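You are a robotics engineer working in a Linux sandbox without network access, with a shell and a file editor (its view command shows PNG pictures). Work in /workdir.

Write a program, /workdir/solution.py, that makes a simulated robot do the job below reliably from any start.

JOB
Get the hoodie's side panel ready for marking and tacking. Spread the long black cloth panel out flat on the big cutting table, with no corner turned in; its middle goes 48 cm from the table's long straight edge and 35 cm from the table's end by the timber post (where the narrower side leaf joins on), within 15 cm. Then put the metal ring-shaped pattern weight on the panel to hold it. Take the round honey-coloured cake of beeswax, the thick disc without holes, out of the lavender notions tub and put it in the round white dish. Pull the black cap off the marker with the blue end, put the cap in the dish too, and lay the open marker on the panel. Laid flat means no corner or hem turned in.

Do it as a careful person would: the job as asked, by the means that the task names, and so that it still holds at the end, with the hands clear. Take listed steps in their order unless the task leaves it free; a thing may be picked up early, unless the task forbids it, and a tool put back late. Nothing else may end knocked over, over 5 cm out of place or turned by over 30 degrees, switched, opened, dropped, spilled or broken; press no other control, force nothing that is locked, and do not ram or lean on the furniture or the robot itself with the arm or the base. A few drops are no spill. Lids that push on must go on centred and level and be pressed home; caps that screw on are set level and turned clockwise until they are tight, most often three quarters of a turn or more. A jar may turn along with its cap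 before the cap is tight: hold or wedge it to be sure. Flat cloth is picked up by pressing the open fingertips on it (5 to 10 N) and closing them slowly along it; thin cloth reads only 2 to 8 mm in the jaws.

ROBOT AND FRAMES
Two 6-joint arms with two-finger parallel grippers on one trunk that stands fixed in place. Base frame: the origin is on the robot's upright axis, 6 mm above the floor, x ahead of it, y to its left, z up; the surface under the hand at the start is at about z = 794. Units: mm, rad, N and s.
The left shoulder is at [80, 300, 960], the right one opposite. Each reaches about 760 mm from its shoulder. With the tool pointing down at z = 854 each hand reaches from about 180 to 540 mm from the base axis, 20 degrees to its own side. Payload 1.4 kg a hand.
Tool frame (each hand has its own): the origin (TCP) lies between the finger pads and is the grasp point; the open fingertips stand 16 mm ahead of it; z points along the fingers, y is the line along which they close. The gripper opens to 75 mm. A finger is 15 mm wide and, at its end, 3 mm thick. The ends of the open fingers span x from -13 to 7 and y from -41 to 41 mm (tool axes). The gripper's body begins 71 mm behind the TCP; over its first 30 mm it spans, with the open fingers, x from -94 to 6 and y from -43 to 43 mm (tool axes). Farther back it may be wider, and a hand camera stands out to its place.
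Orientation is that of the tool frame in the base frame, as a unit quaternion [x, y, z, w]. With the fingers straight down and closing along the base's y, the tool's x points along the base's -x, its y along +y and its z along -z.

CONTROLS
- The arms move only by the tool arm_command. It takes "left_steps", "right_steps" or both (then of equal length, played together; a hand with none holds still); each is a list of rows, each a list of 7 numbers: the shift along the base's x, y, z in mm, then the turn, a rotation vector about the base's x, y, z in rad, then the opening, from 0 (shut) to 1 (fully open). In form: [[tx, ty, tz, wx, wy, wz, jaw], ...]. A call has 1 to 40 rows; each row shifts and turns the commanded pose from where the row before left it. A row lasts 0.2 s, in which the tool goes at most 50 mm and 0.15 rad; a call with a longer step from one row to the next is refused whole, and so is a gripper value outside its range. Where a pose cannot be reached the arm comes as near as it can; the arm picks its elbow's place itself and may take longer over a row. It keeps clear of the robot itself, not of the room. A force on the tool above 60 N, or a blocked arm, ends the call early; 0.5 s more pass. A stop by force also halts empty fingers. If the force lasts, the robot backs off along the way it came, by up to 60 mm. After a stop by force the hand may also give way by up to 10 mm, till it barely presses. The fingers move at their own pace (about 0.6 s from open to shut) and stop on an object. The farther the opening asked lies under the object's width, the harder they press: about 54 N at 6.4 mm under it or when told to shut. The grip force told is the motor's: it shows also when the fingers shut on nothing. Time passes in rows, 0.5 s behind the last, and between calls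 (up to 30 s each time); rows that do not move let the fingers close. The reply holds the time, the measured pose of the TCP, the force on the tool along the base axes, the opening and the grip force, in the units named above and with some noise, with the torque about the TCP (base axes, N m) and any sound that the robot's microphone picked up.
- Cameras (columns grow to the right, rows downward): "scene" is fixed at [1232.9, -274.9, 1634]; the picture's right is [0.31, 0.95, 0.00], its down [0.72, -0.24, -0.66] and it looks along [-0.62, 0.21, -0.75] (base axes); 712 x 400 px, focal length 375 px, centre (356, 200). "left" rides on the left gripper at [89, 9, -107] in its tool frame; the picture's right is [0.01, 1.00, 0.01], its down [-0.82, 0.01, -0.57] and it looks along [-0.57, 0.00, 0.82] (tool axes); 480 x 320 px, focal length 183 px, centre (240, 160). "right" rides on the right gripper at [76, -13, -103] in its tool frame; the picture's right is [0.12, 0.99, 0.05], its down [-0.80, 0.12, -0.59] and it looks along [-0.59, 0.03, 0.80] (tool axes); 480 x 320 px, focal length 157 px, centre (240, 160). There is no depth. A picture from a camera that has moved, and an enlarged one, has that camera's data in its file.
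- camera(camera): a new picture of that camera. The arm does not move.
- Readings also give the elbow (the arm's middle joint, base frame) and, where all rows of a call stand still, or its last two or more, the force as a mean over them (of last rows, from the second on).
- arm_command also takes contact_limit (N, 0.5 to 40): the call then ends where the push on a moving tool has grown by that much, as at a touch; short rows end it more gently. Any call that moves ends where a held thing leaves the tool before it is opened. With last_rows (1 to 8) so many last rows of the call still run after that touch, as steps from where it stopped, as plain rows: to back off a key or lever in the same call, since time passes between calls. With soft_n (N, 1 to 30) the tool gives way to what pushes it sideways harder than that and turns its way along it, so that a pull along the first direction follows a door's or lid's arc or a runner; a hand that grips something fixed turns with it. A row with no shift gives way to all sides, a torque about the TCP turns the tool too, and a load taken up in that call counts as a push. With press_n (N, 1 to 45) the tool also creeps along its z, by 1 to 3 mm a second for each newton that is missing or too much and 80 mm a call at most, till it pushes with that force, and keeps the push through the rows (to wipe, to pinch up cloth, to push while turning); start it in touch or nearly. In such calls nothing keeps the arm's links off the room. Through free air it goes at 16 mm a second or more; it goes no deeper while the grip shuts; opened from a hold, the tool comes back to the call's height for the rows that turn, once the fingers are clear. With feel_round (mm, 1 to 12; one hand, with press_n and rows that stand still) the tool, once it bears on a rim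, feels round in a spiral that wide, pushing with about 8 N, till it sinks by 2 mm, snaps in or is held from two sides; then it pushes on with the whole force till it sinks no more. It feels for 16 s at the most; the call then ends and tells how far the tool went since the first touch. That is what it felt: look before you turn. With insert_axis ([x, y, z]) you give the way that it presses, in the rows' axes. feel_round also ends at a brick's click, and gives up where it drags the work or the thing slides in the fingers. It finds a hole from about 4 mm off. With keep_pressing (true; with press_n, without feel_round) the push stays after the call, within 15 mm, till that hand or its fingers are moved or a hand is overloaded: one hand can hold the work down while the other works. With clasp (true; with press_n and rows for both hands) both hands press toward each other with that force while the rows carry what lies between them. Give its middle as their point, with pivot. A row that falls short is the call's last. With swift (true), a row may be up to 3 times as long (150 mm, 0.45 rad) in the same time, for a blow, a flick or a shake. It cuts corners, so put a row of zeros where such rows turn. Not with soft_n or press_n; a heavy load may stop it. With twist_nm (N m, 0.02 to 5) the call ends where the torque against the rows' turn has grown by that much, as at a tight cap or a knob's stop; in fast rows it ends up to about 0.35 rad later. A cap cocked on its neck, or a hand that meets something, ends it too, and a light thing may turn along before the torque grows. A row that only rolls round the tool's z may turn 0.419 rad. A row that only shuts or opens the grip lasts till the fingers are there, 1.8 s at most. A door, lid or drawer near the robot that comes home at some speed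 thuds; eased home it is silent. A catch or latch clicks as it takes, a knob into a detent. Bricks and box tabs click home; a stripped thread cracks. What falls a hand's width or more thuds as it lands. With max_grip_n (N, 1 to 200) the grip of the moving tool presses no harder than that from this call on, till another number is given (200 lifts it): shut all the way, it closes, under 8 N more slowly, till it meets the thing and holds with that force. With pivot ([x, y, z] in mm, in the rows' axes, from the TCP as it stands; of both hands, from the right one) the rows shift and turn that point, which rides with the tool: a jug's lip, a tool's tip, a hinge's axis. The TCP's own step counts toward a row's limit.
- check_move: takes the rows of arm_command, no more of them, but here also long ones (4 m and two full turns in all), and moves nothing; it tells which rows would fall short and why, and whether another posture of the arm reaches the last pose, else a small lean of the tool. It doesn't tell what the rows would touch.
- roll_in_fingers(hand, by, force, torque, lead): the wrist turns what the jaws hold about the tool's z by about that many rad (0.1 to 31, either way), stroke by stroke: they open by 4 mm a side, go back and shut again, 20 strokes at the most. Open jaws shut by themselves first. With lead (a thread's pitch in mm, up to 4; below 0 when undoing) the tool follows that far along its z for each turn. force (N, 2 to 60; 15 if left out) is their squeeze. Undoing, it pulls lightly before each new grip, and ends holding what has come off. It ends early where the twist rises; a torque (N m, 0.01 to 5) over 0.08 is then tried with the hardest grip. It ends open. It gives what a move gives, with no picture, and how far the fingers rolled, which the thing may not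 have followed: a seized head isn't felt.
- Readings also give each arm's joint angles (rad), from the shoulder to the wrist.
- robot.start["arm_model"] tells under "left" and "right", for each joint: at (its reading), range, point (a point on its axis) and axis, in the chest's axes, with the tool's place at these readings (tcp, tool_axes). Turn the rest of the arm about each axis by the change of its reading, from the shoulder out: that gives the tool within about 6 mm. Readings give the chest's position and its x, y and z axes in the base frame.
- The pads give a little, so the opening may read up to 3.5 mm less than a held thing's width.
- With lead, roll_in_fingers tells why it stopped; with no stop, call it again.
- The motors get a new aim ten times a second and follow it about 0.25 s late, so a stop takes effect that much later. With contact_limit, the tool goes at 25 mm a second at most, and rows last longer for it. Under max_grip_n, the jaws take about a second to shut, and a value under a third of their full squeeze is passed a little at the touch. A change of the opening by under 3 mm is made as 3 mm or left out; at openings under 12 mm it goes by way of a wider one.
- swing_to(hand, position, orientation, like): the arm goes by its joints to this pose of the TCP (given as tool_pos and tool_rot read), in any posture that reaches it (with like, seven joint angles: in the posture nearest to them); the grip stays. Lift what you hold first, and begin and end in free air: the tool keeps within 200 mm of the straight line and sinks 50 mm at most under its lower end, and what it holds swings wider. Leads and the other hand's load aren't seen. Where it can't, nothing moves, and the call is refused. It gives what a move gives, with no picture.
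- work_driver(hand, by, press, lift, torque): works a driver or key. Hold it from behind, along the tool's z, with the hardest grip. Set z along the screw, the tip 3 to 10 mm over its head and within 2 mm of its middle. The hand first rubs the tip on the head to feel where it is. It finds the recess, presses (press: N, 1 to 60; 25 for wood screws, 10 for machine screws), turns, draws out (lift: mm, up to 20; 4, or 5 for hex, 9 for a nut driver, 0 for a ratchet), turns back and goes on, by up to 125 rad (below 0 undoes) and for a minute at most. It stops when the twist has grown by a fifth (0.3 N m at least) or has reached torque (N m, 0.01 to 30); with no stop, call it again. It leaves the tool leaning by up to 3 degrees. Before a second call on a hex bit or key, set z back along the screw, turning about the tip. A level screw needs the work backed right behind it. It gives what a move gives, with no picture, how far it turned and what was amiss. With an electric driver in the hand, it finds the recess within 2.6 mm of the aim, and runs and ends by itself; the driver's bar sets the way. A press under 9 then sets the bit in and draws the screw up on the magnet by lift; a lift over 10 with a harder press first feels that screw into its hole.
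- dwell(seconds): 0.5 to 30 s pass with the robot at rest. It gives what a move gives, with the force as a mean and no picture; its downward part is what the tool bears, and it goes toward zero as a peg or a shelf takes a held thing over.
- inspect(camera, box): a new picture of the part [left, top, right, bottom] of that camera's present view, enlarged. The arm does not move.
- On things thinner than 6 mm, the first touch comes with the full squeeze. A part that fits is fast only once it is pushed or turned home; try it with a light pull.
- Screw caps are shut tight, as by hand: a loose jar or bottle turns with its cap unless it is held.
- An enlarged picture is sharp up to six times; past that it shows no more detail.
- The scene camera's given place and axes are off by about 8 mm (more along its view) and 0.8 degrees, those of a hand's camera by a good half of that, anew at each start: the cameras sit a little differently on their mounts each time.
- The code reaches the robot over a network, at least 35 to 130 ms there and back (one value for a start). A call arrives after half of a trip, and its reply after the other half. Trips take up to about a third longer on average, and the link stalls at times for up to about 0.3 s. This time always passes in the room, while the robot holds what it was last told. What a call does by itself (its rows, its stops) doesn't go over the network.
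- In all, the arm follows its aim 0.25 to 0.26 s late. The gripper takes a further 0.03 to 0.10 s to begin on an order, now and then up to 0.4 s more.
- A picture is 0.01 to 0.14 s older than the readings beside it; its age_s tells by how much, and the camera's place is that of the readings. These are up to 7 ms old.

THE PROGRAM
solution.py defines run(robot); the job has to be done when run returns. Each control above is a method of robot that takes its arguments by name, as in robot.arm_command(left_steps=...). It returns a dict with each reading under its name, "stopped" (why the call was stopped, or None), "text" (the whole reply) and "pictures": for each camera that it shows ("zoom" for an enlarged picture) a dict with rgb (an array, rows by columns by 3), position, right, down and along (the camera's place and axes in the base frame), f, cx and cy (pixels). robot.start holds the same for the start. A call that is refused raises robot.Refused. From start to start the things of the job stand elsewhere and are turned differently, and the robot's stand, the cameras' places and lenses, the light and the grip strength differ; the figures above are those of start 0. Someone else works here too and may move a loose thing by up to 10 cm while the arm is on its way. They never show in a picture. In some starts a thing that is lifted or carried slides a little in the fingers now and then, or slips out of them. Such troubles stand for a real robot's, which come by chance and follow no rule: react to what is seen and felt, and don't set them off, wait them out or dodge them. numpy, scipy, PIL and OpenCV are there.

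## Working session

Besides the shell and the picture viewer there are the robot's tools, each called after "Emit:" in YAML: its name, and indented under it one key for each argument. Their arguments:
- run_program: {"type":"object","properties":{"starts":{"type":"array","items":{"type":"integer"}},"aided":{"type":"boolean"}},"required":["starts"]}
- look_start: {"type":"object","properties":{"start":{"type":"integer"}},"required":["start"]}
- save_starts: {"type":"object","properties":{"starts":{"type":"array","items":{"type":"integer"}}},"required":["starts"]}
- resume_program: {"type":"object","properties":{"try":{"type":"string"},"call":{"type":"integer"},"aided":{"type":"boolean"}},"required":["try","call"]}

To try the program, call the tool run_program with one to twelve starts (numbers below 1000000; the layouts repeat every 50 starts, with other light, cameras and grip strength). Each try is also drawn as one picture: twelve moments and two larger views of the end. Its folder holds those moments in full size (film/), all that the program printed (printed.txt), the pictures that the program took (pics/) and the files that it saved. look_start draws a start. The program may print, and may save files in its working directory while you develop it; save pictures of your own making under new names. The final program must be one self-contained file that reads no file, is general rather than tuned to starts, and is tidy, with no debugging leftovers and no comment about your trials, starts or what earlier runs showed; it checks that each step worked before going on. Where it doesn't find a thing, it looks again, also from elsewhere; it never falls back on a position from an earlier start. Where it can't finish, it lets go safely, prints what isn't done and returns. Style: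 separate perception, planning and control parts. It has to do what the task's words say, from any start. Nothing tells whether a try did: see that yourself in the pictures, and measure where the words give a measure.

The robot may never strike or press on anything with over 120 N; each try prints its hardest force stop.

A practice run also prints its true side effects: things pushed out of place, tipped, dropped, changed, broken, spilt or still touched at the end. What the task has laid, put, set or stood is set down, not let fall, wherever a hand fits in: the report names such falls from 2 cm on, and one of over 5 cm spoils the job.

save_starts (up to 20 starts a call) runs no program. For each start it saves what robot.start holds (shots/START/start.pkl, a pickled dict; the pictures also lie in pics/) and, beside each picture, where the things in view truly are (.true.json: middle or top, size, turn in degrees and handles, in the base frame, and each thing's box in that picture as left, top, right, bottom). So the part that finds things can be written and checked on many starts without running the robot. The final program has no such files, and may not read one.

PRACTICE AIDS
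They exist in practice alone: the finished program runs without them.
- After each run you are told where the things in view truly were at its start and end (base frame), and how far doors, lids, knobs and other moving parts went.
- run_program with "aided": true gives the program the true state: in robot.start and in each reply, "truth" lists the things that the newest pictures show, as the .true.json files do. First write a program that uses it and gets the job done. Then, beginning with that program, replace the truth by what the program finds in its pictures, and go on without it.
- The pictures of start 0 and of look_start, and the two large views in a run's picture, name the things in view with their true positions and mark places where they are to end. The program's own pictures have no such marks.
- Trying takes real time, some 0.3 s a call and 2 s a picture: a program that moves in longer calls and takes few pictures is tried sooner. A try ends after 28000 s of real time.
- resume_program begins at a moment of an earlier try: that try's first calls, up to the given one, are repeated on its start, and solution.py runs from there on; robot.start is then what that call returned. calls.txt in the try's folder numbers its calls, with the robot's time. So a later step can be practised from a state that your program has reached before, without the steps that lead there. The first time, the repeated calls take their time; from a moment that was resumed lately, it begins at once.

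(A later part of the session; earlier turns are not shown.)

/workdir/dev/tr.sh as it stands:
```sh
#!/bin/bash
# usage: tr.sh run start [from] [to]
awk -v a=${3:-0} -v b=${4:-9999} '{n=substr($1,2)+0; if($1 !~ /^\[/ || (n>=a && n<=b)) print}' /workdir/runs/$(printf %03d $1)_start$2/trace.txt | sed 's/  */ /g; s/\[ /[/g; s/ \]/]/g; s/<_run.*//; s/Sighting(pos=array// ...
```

Emit:
run_program:
  starts: [126,127,134,115,136,137,138,139]
  aided: true

```text
start 126: the program ran to its end; ended at 388 s after 261 calls; force stops 0; side effects: none; picture: runs/027_start126/film.png
truly, at the start (base frame, mm): black side panel middle [539.0, -441.0, 811.0], its own corners [[366.0, -395.0, 811.0], [373.0, -507.0, 811.0], [710.0, -480.0, 811.0], [702.0, -368.0, 811.0]], 100% lying open; left end of the cutting table top [759.0, -176.0, 810.0], turned -84.0 degrees; pattern weight middle [499.0, -305.0, 813.0], turned 90.0 degrees; cake of beeswax middle [478.0, 26.0, 821.0], turned 173.0 degrees; sorting dish top [456.0, -130.0, 816.0], turned -86.0 degrees; fabric marker middle [383.0, -332.0, 817.0], turned -94.0 degrees; spool of thread middle [443.0, 260.0, 838.0], turned -80.0 degrees; spool of thread middle [389.0, 233.0, 838.0], turned -80.0 degrees; marker cap middle [329.0, -327.0, 817.0], turned -94.0 degrees; thread cone middle [443.0, 212.0, 858.0], turned -80.0 degrees; spool of thread middle [383.0, 193.0, 838.0], turned -80.0 degrees; reel of ribbon middle [503.0, 250.0, 820.0], turned -80.0 degrees; spool of thread middle [336.0, 176.0, 838.0], turned -80.0 degrees; thread cone middle [367.0, 128.0, 858.0], turned -80.0 degrees; card of bias binding middle [432.0, 136.0, 819.0], turned -72.0 degrees; card of bias binding middle [518.0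, 171.0, 819.0], turned 4.0 degrees
truly, at the end (base frame, mm): black side panel middle [674.0, -235.0, 811.0], its own corners [[523.0, -331.0, 811.0], [611.0, -401.0, 811.0], [818.0, -138.0, 811.0], [732.0, -67.0, 811.0]], 100% lying open; left end of the cutting table top [759.0, -176.0, 810.0], turned -84.0 degrees; pattern weight middle [682.0, -236.0, 816.0], turned -31.0 degrees; cake of beeswax middle [455.0, -140.0, 824.0], turned 160.0 degrees; sorting dish top [458.0, -128.0, 816.0], turned -88.0 degrees; fabric marker middle [625.0, -317.0, 820.0], turned -5.0 degrees; spool of thread middle [389.0, 233.0, 838.0], turned -80.0 degrees; spool of thread middle [443.0, 260.0, 838.0], turned -80.0 degrees; spool of thread middle [336.0, 176.0, 838.0], turned -80.0 degrees; spool of thread middle [383.0, 193.0, 838.0], turned -80.0 degrees; thread cone middle [444.0, 212.0, 858.0], turned -80.0 degrees; reel of ribbon middle [503.0, 250.0, 820.0], turned -80.0 degrees; thread cone middle [367.0, 128.0, 858.0], turned -80.0 degrees; card of bias binding middle [433.0, 136.0, 819.0], turned -72.0 degrees; reel of ribbon middle [565.0, 226.0, 823.0], turned -80.0 degrees; card of bias binding middle [518.0, 171.0, 819.0], turned 4.0 degrees

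start 127: the program ran to its end; ended at 284 s after 207 calls; force stops 0; side effects: none; picture: runs/027_start127/film.png
truly, at the start (base frame, mm): black side panel middle [446.0, -521.0, 794.0], its own corners [[283.0, -446.0, 794.0], [271.0, -557.0, 794.0], [607.0, -589.0, 794.0], [619.0, -478.0, 794.0]], 100% lying open; left end of the cutting table top [708.0, -298.0, 793.0], turned -94.0 degrees; pattern weight middle [314.0, -310.0, 796.0], turned -150.0 degrees; cake of beeswax middle [464.0, -37.0, 804.0], turned -77.0 degrees; sorting dish top [424.0, -197.0, 799.0], turned -112.0 degrees; fabric marker middle [311.0, -381.0, 800.0], turned -96.0 degrees; sorting dish middle [424.0, -197.0, 811.0], turned -112.0 degrees; marker cap middle [257.0, -375.0, 800.0], turned -96.0 degrees; spool of thread middle [375.0, 151.0, 821.0], turned -98.0 degrees; spool of thread middle [444.0, 188.0, 821.0], turned -98.0 degrees; spool of thread middle [425.0, 152.0, 821.0], turned -98.0 degrees; thread cone middle [390.0, 95.0, 841.0], turned -98.0 degrees; thread cone middle [489.0, 152.0, 841.0], turned -98.0 degrees; spool of thread middle [503.0, 197.0, 821.0], turned -98.0 degrees; spare button middle [330.0, 82.0, 798.0], turned -98.0 degrees; chalk pencil middle [435.0, -61.0, 802.0], turned 84.0 degrees
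truly, at the end (base frame, mm): black side panel middle [642.0, -316.0, 794.0], its own corners [[464.0, -332.0, 794.0], [509.0, -435.0, 794.0], [815.0, -293.0, 794.0], [768.0, -191.0, 794.0]], 100% lying open; left end of the cutting table top [708.0, -298.0, 793.0], turned -94.0 degrees; pattern weight middle [664.0, -310.0, 799.0], turned -87.0 degrees; cake of beeswax middle [433.0, -199.0, 807.0], turned -38.0 degrees; sorting dish top [425.0, -207.0, 799.0], turned -108.0 degrees; fabric marker middle [561.0, -354.0, 803.0], turned -46.0 degrees; spool of thread middle [447.0, 193.0, 821.0], turned -97.0 degrees; spool of thread middle [379.0, 154.0, 821.0], turned -97.0 degrees; spool of thread middle [429.0, 155.0, 821.0], turned -97.0 degrees; spool of thread middle [506.0, 202.0, 821.0], turned -97.0 degrees; thread cone middle [493.0, 157.0, 841.0], turned -97.0 degrees; thread cone middle [395.0, 98.0, 841.0], turned -97.0 degrees

start 134: the program ran to its end; ended at 298 s after 209 calls; force stops 0; side effects: none; picture: runs/027_start134/film.png
truly, at the start (base frame, mm): black side panel middle [407.0, -544.0, 797.0], its own corners [[247.0, -464.0, 796.0], [231.0, -575.0, 796.0], [566.0, -618.0, 796.0], [581.0, -507.0, 796.0]], 100% lying open; left end of the cutting table top [677.0, -330.0, 795.0], turned -96.0 degrees; pattern weight middle [420.0, -349.0, 799.0], turned -113.0 degrees; cake of beeswax middle [458.0, -43.0, 807.0], turned 22.0 degrees; sorting dish top [407.0, -202.0, 802.0], turned -98.0 degrees; fabric marker middle [273.0, -397.0, 803.0], turned -110.0 degrees; marker cap middle [222.0, -377.0, 803.0], turned -110.0 degrees; spool of thread middle [407.0, 177.0, 824.0], turned -90.0 degrees;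 spool of thread middle [345.0, 130.0, 824.0], turned -90.0 degrees; spool of thread middle [394.0, 138.0, 824.0], turned -90.0 degrees; sorting dish middle [407.0, -202.0, 813.0], turned -98.0 degrees; spool of thread middle [465.0, 194.0, 824.0], turned -90.0 degrees; thread cone middle [457.0, 147.0, 844.0], turned -90.0 degrees; thread cone middle [367.0, 77.0, 844.0], turned -90.0 degrees; spare button middle [310.0, 55.0, 801.0], turned -90.0 degrees; reel of ribbon middle [522.0, 173.0, 806.0], turned -90.0 degrees
truly, at the end (base frame, mm): black side panel middle [632.0, -387.0, 797.0], its own corners [[454.0, -400.0, 796.0], [497.0, -503.0, 796.0], [806.0, -370.0, 796.0], [763.0, -267.0, 796.0]], 100% lying open; left end of the cutting table top [677.0, -330.0, 795.0], turned -96.0 degrees; pattern weight middle [651.0, -378.0, 802.0], turned -111.0 degrees; cake of beeswax middle [420.0, -208.0, 810.0], turned 11.0 degrees; sorting dish top [418.0, -198.0, 802.0], turned -98.0 degrees; fabric marker middle [554.0, -424.0, 805.0], turned -37.0 degrees; spool of thread middle [407.0, 177.0, 824.0], turned -90.0 degrees; spool of thread middle [465.0, 194.0, 824.0], turned -90.0 degrees; spool of thread middle [345.0, 130.0, 824.0], turned -90.0 degrees; spool of thread middle [394.0, 138.0, 824.0], turned -90.0 degrees; thread cone middle [457.0, 147.0, 844.0], turned -90.0 degrees; thread cone middle [367.0, 77.0, 844.0], turned -90.0 degrees; reel of ribbon middle [522.0, 174.0, 806.0], turned -90.0 degrees

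start 115: the program ran to its end; ended at 280 s after 207 calls; force stops 0; side effects: none; picture: runs/027_start115/film.png
truly, at the start (base frame, mm): black side panel middle [504.0, -451.0, 797.0], its own corners [[333.0, -397.0, 797.0], [336.0, -509.0, 797.0], [673.0, -498.0, 797.0], [670.0, -386.0, 797.0]], 100% lying open; left end of the cutting table top [736.0, -196.0, 796.0], turned -87.0 degrees; pattern weight middle [386.0, -249.0, 800.0], turned 72.0 degrees; cake of beeswax middle [488.0, 48.0, 808.0], turned -81.0 degrees; sorting dish top [428.0, -116.0, 803.0], turned -88.0 degrees; fabric marker middle [341.0, -322.0, 803.0], turned -95.0 degrees; spool of thread middle [376.0, 244.0, 825.0], turned -74.0 degrees; thread cone middle [432.0, 229.0, 845.0], turned -74.0 degrees; spool of thread middle [375.0, 203.0, 825.0], turned -74.0 degrees; spool of thread middle [330.0, 181.0, 825.0], turned -74.0 degrees; spool of thread middle [427.0, 277.0, 825.0], turned -74.0 degrees; thread cone middle [366.0, 137.0, 845.0], turned -74.0 degrees; sorting dish middle [428.0, -116.0, 814.0], turned -88.0 degrees; marker cap middle [287.0, -316.0, 803.0], turned -95.0 degrees; reel of ribbon middle [487.0, 274.0, 807.0], turned -74.0 degrees; card of bias binding middle [430.0, 153.0, 805.0], turned -66.0 degrees
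truly, at the end (base frame, mm): black side panel middle [645.0, -246.0, 797.0], its own corners [[484.0, -324.0, 797.0], [562.0, -404.0, 797.0], [799.0, -163.0, 797.0], [719.0, -85.0, 797.0]], 100% lying open; left end of the cutting table top [736.0, -196.0, 796.0], turned -87.0 degrees; pattern weight middle [650.0, -217.0, 802.0], turned 19.0 degrees; cake of beeswax middle [439.0, -122.0, 811.0], turned -115.0 degrees; sorting dish top [439.0, -110.0, 803.0], turned -87.0 degrees; fabric marker middle [571.0, -306.0, 806.0], turned -18.0 degrees; spool of thread middle [376.0, 244.0, 825.0], turned -74.0 degrees; spool of thread middle [427.0, 277.0, 825.0], turned -74.0 degrees; thread cone middle [432.0, 229.0, 845.0], turned -74.0 degrees; spool of thread middle [375.0, 203.0, 825.0], turned -74.0 degrees; spool of thread middle [330.0, 181.0, 825.0], turned -74.0 degrees; reel of ribbon middle [487.0, 274.0, 807.0], turned -74.0 degrees; thread cone middle [366.0, 137.0, 845.0], turned -74.0 degrees; reel of ribbon middle [552.0, 256.0, 810.0], turned -74.0 degrees; card of bias binding middle [430.0, 153.0, 805.0], turned -66.0 degrees; card of bias binding middle [511.0, 196.0, 805.0], turned 10.0 degrees

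start 136: the program ran to its end; ended at 315 s after 227 calls; force stops 0; side effects: none; picture: runs/027_start136/film.png
truly, at the start (base frame, mm): black side panel middle [522.0, -501.0, 808.0], its own corners [[355.0, -436.0, 808.0], [350.0, -548.0, 808.0], [687.0, -559.0, 808.0], [692.0, -447.0, 808.0]], 100% lying open; left end of the cutting table top [770.0, -262.0, 806.0], turned -90.0 degrees; pattern weight middle [356.0, -203.0, 810.0], turned 107.0 degrees; cake of beeswax middle [481.0, 1.0, 818.0], turned -83.0 degrees; sorting dish top [476.0, -157.0, 813.0], turned -101.0 degrees; fabric marker middle [360.0, -367.0, 814.0], turned -81.0 degrees; spare button middle [363.0, 107.0, 811.0], turned -78.0 degrees; thimble middle [394.0, 104.0, 821.0], turned -108.0 degrees; spare button middle [369.0, 140.0, 812.0], turned -108.0 degrees; thread cone middle [430.0, 143.0, 855.0], turned -108.0 degrees; marker cap middle [305.0, -374.0, 814.0], turned -81.0 degrees; ribbed plastic tag middle [417.0, 55.0, 812.0], turned -133.0 degrees; big purple bead middle [436.0, 5.0, 819.0], turned -108.0 degrees; sorting dish middle [476.0, -157.0, 824.0], turned -101.0 degrees; spool of thread middle [425.0, 200.0, 835.0], turned -108.0 degrees; chalk pencil middle [448.0, -18.0, 816.0], turned 75.0 degrees
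truly, at the end (base frame, mm): black side panel middle [675.0, -288.0, 808.0], its own corners [[499.0, -318.0, 808.0], [553.0, -417.0, 808.0], [845.0, -253.0, 808.0], [791.0, -155.0, 808.0]], 100% lying open; left end of the cutting table top [770.0, -262.0, 806.0], turned -90.0 degrees; pattern weight middle [690.0, -270.0, 813.0], turned 91.0 degrees; cake of beeswax middle [493.0, -163.0, 821.0], turned -55.0 degrees; sorting dish top [486.0, -153.0, 813.0], turned -95.0 degrees; fabric marker middle [611.0, -328.0, 817.0], turned -30.0 degrees; spool of thread middle [425.0, 200.0, 835.0], turned -108.0 degrees; spool of thread middle [498.0, 226.0, 835.0], turned -108.0 degrees; spool of thread middle [474.0, 193.0, 835.0], turned -108.0 degrees; thread cone middle [430.0, 143.0, 855.0], turned -108.0 degrees; spool of thread middle [559.0, 225.0, 835.0], turned -108.0 degrees; spare button middle [364.0, 106.0, 811.0], turned -78.0 degrees; thread cone middle [537.0, 182.0, 855.0], turned -108.0 degrees; thimble middle [394.0, 104.0, 821.0], turned -108.0 degrees
truly, parts that move: top left chest drawer slides from 0 (shut) to 323 (open) mm: 0 at the start, 0 to 0 on the way, 0 at the end

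start 137: the program ran to its end; ended at 280 s after 207 calls; force stops 0; side effects: none; picture: runs/027_start137/film.png
truly, at the start (base frame, mm): black side panel middle [427.0, -436.0, 797.0], its own corners [[264.0, -361.0, 797.0], [252.0, -472.0, 797.0], [588.0, -503.0, 797.0], [600.0, -392.0, 797.0]], 100% lying open; left end of the cutting table top [689.0, -212.0, 796.0], turned -94.0 degrees; pattern weight middle [434.0, -231.0, 799.0], turned -121.0 degrees; cake of beeswax middle [416.0, 68.0, 807.0], turned 60.0 degrees; sorting dish top [413.0, -90.0, 802.0], turned -113.0 degrees; fabric marker middle [285.0, -307.0, 803.0], turned -99.0 degrees; thimble middle [331.0, 172.0, 810.0], turned -108.0 degrees; spare button middle [300.0, 175.0, 801.0], turned -78.0 degrees; ribbed plastic tag middle [353.0, 122.0, 801.0], turned -133.0 degrees; thread cone middle [367.0, 211.0, 844.0], turned -108.0 degrees; big purple bead middle [371.0, 73.0, 808.0], turned -108.0 degrees; spare button middle [306.0, 208.0, 801.0], turned -108.0 degrees; chalk pencil middle [383.0, 49.0, 805.0], turned 74.0 degrees; marker cap middle [232.0, -297.0, 803.0], turned -99.0 degrees; sorting dish middle [413.0, -90.0, 814.0], turned -113.0 degrees; spool of thread middle [363.0, 268.0, 824.0], turned -108.0 degrees
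truly, at the end (base frame, mm): black side panel middle [628.0, -288.0, 797.0], its own corners [[452.0, -306.0, 797.0], [498.0, -408.0, 797.0], [799.0, -266.0, 797.0], [754.0, -163.0, 797.0]], 100% lying open; left end of the cutting table top [689.0, -212.0, 796.0], turned -94.0 degrees; pattern weight middle [646.0, -282.0, 802.0], turned -127.0 degrees; cake of beeswax middle [426.0, -98.0, 810.0], turned 93.0 degrees; sorting dish top [419.0, -87.0, 802.0], turned -112.0 degrees; fabric marker middle [550.0, -326.0, 806.0], turned -33.0 degrees; spool of thread middle [363.0, 267.0, 824.0], turned -108.0 degrees; spool of thread middle [436.0, 292.0, 824.0], turned -108.0 degrees; spool of thread middle [412.0, 259.0, 824.0], turned -108.0 degrees; thread cone middle [367.0, 209.0, 844.0], turned -108.0 degrees; spool of thread middle [497.0, 290.0, 824.0], turned -108.0 degrees; thread cone middle [475.0, 248.0, 844.0], turned -108.0 degrees; thimble middle [331.0, 170.0, 810.0], turned -108.0 degrees; card of bias binding middle [429.0, 186.0, 805.0], turned -100.0 degrees; reel of ribbon middle [545.0, 253.0, 806.0], turned -108.0 degrees; ribbed plastic tag middle [354.0, 121.0, 801.0], turned -133.0 degrees

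start 138: the program ran to its end; ended at 293 s after 216 calls; force stops 0; side effects: none; picture: runs/027_start138/film.png
truly, at the start (base frame, mm): black side panel middle [515.0, -409.0, 802.0], its own corners [[343.0, -360.0, 802.0], [348.0, -471.0, 802.0], [684.0, -453.0, 802.0], [680.0, -341.0, 802.0]], 100% lying open; left end of the cutting table top [741.0, -150.0, 800.0], turned -85.0 degrees; pattern weight middle [323.0, -143.0, 804.0], turned 48.0 degrees; cake of beeswax middle [460.0, 78.0, 812.0], turned 59.0 degrees; sorting dish top [439.0, -71.0, 807.0], turned -81.0 degrees; fabric marker middle [341.0, -285.0, 808.0], turned -84.0 degrees; spool of thread middle [323.0, 234.0, 829.0], turned -82.0 degrees; spool of thread middle [378.0, 289.0, 829.0], turned -82.0 degrees; spool of thread middle [371.0, 249.0, 829.0], turned -82.0 degrees; thread cone middle [352.0, 184.0, 849.0], turned -82.0 degrees; marker cap middle [287.0, -290.0, 808.0], turned -84.0 degrees; thread cone middle [432.0, 266.0, 849.0], turned -82.0 degrees; spool of thread middle [433.0, 314.0, 829.0], turned -82.0 degrees; spare button middle [299.0, 155.0, 806.0], turned -82.0 degrees; card of bias binding middle [418.0, 191.0, 809.0], turned -74.0 degrees; thimble middle [337.0, 134.0, 814.0], turned -82.0 degrees
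truly, at the end (base frame, mm): black side panel middle [635.0, -167.0, 802.0], its own corners [[461.0, -201.0, 802.0], [518.0, -298.0, 802.0], [803.0, -130.0, 802.0], [750.0, -32.0, 802.0]], 100% lying open; left end of the cutting table top [741.0, -150.0, 800.0], turned -85.0 degrees; pattern weight middle [653.0, -167.0, 807.0], turned 26.0 degrees; cake of beeswax middle [449.0, -70.0, 815.0], turned 61.0 degrees; sorting dish top [441.0, -77.0, 807.0], turned -81.0 degrees; fabric marker middle [585.0, -207.0, 810.0], turned -25.0 degrees; spool of thread middle [380.0, 291.0, 829.0], turned -81.0 degrees; spool of thread middle [435.0, 316.0, 829.0], turned -81.0 degrees; spool of thread middle [326.0, 235.0, 829.0], turned -81.0 degrees; spool of thread middle [373.0, 251.0, 829.0], turned -81.0 degrees; thread cone middle [434.0, 269.0, 849.0], turned -81.0 degrees; thread cone middle [355.0, 186.0, 849.0], turned -81.0 degrees; reel of ribbon middle [494.0, 305.0, 811.0], turned -81.0 degrees; spare button middle [302.0, 156.0, 806.0], turned -81.0 degrees; card of bias binding middle [421.0, 193.0, 809.0], turned -73.0 degrees; notions tub middle [461.0, 190.0, 826.0], turned -81.0 degrees
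truly, parts that move: top left chest drawer slides from 0 (shut) to 323 (open) mm: 0 at the start, 0 to 0 on the way, 0 at the end

start 139: the program ran to its end; ended at 317 s after 231 calls; force stops 0; side effects: none; picture: runs/027_start139/film.png
truly, at the start (base frame, mm): black side panel middle [437.0, -513.0, 794.0], its own corners [[277.0, -432.0, 794.0], [262.0, -543.0, 794.0], [596.0, -587.0, 794.0], [612.0, -476.0, 794.0]], 100% lying open; left end of the cutting table top [708.0, -300.0, 792.0], turned -96.0 degrees; pattern weight middle [400.0, -295.0, 796.0], turned 171.0 degrees; cake of beeswax middle [477.0, -26.0, 804.0], turned 30.0 degrees; sorting dish top [425.0, -165.0, 799.0], turned -82.0 degrees; fabric marker middle [291.0, -373.0, 800.0], turned -98.0 degrees; spool of thread middle [377.0, 155.0, 821.0], turned -94.0 degrees; marker cap middle [237.0, -364.0, 800.0], turned -98.0 degrees; sorting dish middle [425.0, -165.0, 811.0], turned -82.0 degrees; spool of thread middle [442.0, 197.0, 821.0], turned -94.0 degrees; spool of thread middle [426.0, 159.0, 821.0], turned -94.0 degrees; thread cone middle [395.0, 101.0, 841.0], turned -94.0 degrees; thread cone middle [490.0, 163.0, 841.0], turned -94.0 degrees; spool of thread middle [501.0, 210.0, 821.0], turned -94.0 degrees; spare button middle [336.0, 83.0, 798.0], turned -94.0 degrees; thimble middle [369.0, 54.0, 807.0], turned -94.0 degrees
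truly, at the end (base frame, mm): black side panel middle [649.0, -295.0, 794.0], its own corners [[470.0, -303.0, 794.0], [511.0, -408.0, 794.0], [823.0, -279.0, 794.0], [780.0, -176.0, 794.0]], 100% lying open; left end of the cutting table top [708.0, -300.0, 792.0], turned -96.0 degrees; pattern weight middle [662.0, -289.0, 799.0], turned 142.0 degrees; cake of beeswax middle [427.0, -163.0, 807.0], turned -31.0 degrees; sorting dish top [429.0, -152.0, 799.0], turned -81.0 degrees; fabric marker middle [556.0, -330.0, 803.0], turned -38.0 degrees; spool of thread middle [445.0, 199.0, 821.0], turned -94.0 degrees; spool of thread middle [380.0, 157.0, 821.0], turned -94.0 degrees; spool of thread middle [429.0, 161.0, 821.0], turned -94.0 degrees; spool of thread middle [504.0, 212.0, 821.0], turned -94.0 degrees; thread cone middle [493.0, 166.0, 841.0], turned -94.0 degrees; thread cone middle [398.0, 103.0, 841.0], turned -94.0 degrees; spare button middle [339.0, 85.0, 798.0], turned -94.0 degrees
truly, parts that move: top left chest drawer slides from 0 (shut) to 323 (open) mm: 0 at the start, 0 to 0 on the way, 0 at the end
pulling the cap off: the marker slipped out of the fingers
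```

```bash
cd /workdir; cp -r src src_v3; cat dev/sum.py; python3 dev/sum.py 27; W=150 dev/tr.sh 27 126 | grep -v "t=" | head -70
```

```text
"""usage: sum.py run   compact per-start summary from aided logs"""
import sys,pickle,glob,re,numpy as np,cv2
for d in sorted(glob.glob(f'/workdir/runs/{int(sys.argv[1]):03d}_*'),key=lambda d:int(d.split('start')[1])):
    L=pickle.load(open(d+'/log.pkl','rb')); T={}; T0={}; ev=[]
    for i,(tag,r) in enumerate(L):
        for x in r.get('truth') or []:
            n=x['name']
            if n in('black side panel','pattern weight','cake of beeswax','sorting dish','fabric marker','marker cap','left end of the cutting table'):
                c=np.array(x.get('centre') or x.get('top')); 
                if n in T and np.linalg.norm((c-T[n][0])[:2])>(5 if 'dish' in n else 20) and ('dish' in n or not re.search('put_|push|lift_off|pull_|park<move_cap|take<.*wax',tag) or 'close_in' in tag): ev.append(f"{i}:{n.split()[-1]}{np.linalg.norm((c-T[n][0])[:2]):.0f}@{tag.split('<')[0]}/{tag.split('<')[-2] if '<' in tag else ''}")
                T[n]=(c,x); T0.setdefault(n,c)
    tr=open(d+'/trace.txt').read()
    f=lambda p:' '.join(re.findall(p,tr))
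    miss=np.linalg.norm((T['black side panel'][0]-T['left end of the cutting table'][0])[:2]) if T else -1
    print(d.split('start')[1],f'miss {miss:.0f}/',f(r'miss (\d+)'),'| calNone',tr.count('shift None'),'| rim',f(r'rim 0(\.\d\d)'),'| held',max(re.findall(r'held cap 0(\.\d+)',tr),default=''),'| pull',f(r'pull (\d+)')[-2:],'| dish',[round(np.hypot(*map(float,x.split()[:2]))) for x in re.findall(r'in dish \w+ .(.*).',tr)],'| None',f(r'(?:find|match)_(ring|dish|wax|marker|cap|panel|table_end|tub) None'),'| heard',f(r'heard: (\w+)'),'|',' '.join(ev))
115 miss 104/ 105 105 105 102 | calNone 0 | rim .43 .47 .43 .44 .44 .47 .47 .35 .38 | held .79 | pull 14 | dish [8, 19, 13, 18] | None  | heard pop | 179:dish8@open_to/put_in_dish
126 miss 103/ 135 135 100 95 | calNone 0 | rim .39 .39 .36 .45 .46 .43 .44 .45 .46 .47 .46 .32 .42 | held .87 | pull 21 | dish [5, 24, 12, 24] | None table_end wax | heard pop | 
127 miss 68/ 69 69 69 67 | calNone 0 | rim .44 .44 .41 .47 .46 .43 .43 .33 .31 | held .86 | pull 14 | dish [11, 24, 10, 24] | None wax | heard pop | 179:dish8@open_to/put_in_dish
134 miss 73/ 74 74 74 73 | calNone 0 | rim .40 .42 .43 .45 .44 .45 .47 .31 .38 | held .83 | pull 25 | dish [5, 20, 12, 20] | None  | heard pop | 119:beeswax20@line/take 181:dish6@open_to/put_in_dish
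136 miss 98/ 117 117 96 96 | calNone 0 | rim .38 .41 .38 .42 .46 .45 .45 .32 .41 | held  | pull 14 | dish [9, 21, 13, 21] | None  | heard pop | 
137 miss 97/ 100 100 100 96 | calNone 0 | rim .41 .42 .44 .44 .47 .47 .47 .34 .43 | held  | pull 18 | dish [9, 20, 12, 20] | None  | heard pop | 178:dish7@open_to/put_in_dish
138 miss 107/ 101 101 101 98 | calNone 0 | rim .41 .45 .29 .44 .46 .47 .46 .43 .44 .47 .37 .35 | held .94 | pull 14 | dish [8, 22, 12, 22] | None  | heard pop | 48:weight83@line/travel 187:dish8@open_to/put_in_dish
139 miss 59/ 67 67 67 67 | calNone 0 | rim .41 .41 .42 .45 .47 .45 .49 .35 .40 | held  | pull 14 | dish [9, 21, 10, 21] | None wax wax wax | heard pop | 202:dish10@open_to/put_in_dish
[5] find_tub [480.8 128.5 846.]
[7] find_panel (array([550.8, -462.6, 795.]), 5, 347, 39188)
[8] find_table_end None
[10] find_table_end [873.2 168.6 794.]
[12] find_camera_shift [1.6 4. 4.7]
[15] find_camera_shift [0.6 3.6 3.3]
[17] match_panel (array([548.1, -450.7, 795.]), 3, 347, 39188)
[18] match_panel (array([550.8, -462.6, 795.]), 5, 347, 39188)
[20] find_tub [477.3 140.1 846.]
[22] find_panel (array([548. , -450.7, 795.]), 5, 347, 39156)
[23] find_panel (array([548. , -450.7, 795.]), 5, 347, 39160)
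[24] find_ring ([508.5, -309.1, 802.]), axis=None, up=None)
[25] find_dish ([461.3, -130.3, 830.]), axis=None, up=None)
[26] find_marker ([444.4, -336.4, 806.]), axis=array([-1. , 0.1, 0.]), up=None)
[27] find_panel (array([548. , -450.7, 795.]), 5, 347, 39156)
[29] match_panel (array([547.8, -446.7, 795.]), 3, 347, 39156)
[40] find_panel (array([652.5, -262.6, 822.4]), 53, 347, 38640)
[40] flat 2.604436480046502 0.9868219429972418 miss 135.3705040014154 goal [763. -184.4 794.]
[40] flat 2.604436480046502 0.9868219429972418 miss 135.3705040014154 goal [763. -184.4 794.]
[41] find_ring ([508.4, -308.1, 829.4]), axis=None, up=None)
[42] find_dish ([461.3, -130.4, 857.4]), axis=None, up=None)
[43] find_marker ([444.2, -336.7, 833.4]), axis=array([-1. , 0.1, 0.]), up=None)
[44] find_panel (array([652.5, -262.6, 822.4]), 53, 347, 38636)
[45] find_ring ([508.5, -308.1, 829.4]), axis=None, up=None)
[47] rim 0.39914336734594325 [5.5 2.2 -6.1] [4. 0.1]
[47] find_ring ([508.7, -299.8, 827.2]), axis=None, up=array([-0.1, -0. , 1.]))
[49] rim 0.3918194671058475 [7.5 2.2 -5.9] [4.6 0.3]
[49] find_ring ([507.9, -300.3, 823.7]), axis=None, up=array([-0.1, -0. , 1.]))
[51] rim 0.3699885572167862 [9.6 2.4 -5.3] [4.9 0.2]
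[51] find_ring ([505.5, -301.8, 824.1]), axis=None, up=array([-0.1, -0. , 1.]))
[79] match_panel (array([653.7, -261. , 822.4]), 53, 347, 38636)
[92] find_panel (array([680.8, -242.3, 828.6]), 53, 347, 38744)
[93] find_panel (array([680.8, -242.3, 828.6]), 53, 347, 38744)
[93] flat 2.695721160140579 0.9894779854939217 miss 100.51418407699305 goal [763. -184.4 794.]
[94] find_ring ([403.7, -261.2, 835.6]), axis=None, up=None)
[96] rim 0.45866640626528055 [0.2 2.1 -5.] [4.8 8.]
[96] find_ring ([405.1, -251.7, 819.1]), axis=None, up=array([-0.1, -0.1, 1.]))
[98] rim 0.46773059332283384 [0.4 5. -3.7] [3.6 1.6]
[98] find_ring ([401.5, -250.7, 819.6]), axis=None, up=array([-0.1, -0. , 1.]))
[100] rim 0.43480765090591433 [1. 8.6 -4.4] [3.8 1.9]
[100] find_ring ([399.1, -251.1, 819.4]), axis=None, up=array([-0.1, -0. , 1.]))
[113] match_panel (array([680.2, -236.6, 818.2]), 51, 347, 38744)
[123] find_ring ([692.9, -237.8, 824.2]), axis=None, up=None)
[124] find_panel (array([684.6, -238.6, 817.2]), 53, 348, 38712)
[124] on panel ring weight [-54.1]
[125] find_wax None
[127] find_wax ([485.6, 15.3, 834.2]), axis=array([0.8, 0.6, 0.]), up=None)
[130] rim 0.44378924485723836 [5.6 5.8 -3.5] [-0.7 3.2]
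[130] find_wax ([477.3, 45.8, 848.1]), axis=array([0.9, 0.4, 0.]), up=array([0. , -0.1, 1.]))
[132] rim 0.45163086048866846 [12. 7.2 -6.7] [-4. -3.9]
[132] find_wax ([482.2, 54.9, 841.]), axis=array([0.8, 0.5, 0.]), up=array([0.1, 0.1, 1.]))
[134] rim 0.46081551038043284 [5.4 3.5 -2.6] [0.8 2.4]
[134] find_wax ([476.7, 46.5, 842.1]), axis=array([0.9, 0.5, 0.]), up=array([-0., -0., 1.]))
[154] rim 0.4770129809518381 [12. 8.6 -7.] [-4. -4.]
[154] find_wax ([483.6, 56.1, 841.2]), axis=array([0.9, 0.5, 0.]), up=array([0.1, 0.1, 1.]))
[156] rim 0.46580890997389185 [12. 8.1 -6.] [-4. -3.5]
[156] find_wax ([482.3, 55.3, 838.9]), axis=array([0.9, 0.5, 0.]), up=array([0.1, 0.1, 1.]))
[176] rim 0.32278860034726403 [-3.1 14.2 -2.5] [6.2 5.7]
[188] find_dish ([463.1, -127.7, 852.2]), axis=None, up=None)
[189] in dish beeswax [-2.3 -4.9 -18.]
[190] find_marker ([444.3, -336.7, 828.2]), axis=array([-1. , 0.1, 0.]), up=None)
[192] find_marker ([443.8, -333.1, 828.2]), axis=array([-1. , 0.1, 0.]), up=None)
[194] find_marker ([440.4, -333.4, 828.2]), axis=array([-1. , 0.1, 0.]), up=None)
[215] held cap 0.87 ([398. , -183.1, 930.5]), axis=array([-0.8, 0.6, 0.2]), up=None)
[221] pull 14.3281419315947 7.712607420919284
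[222] pull 17.910177414493376 9.134685137273578
[223] TEXT ['heard: pop']
[223] pull 21.49221289739205 163.2985672915966
[227] rim 0.42623171091933626 [-8.9 -14.6 6.5] [1.9 -3.]
[238] find_dish ([463.8, -127.2, 846.9]), axis=None, up=None)
```

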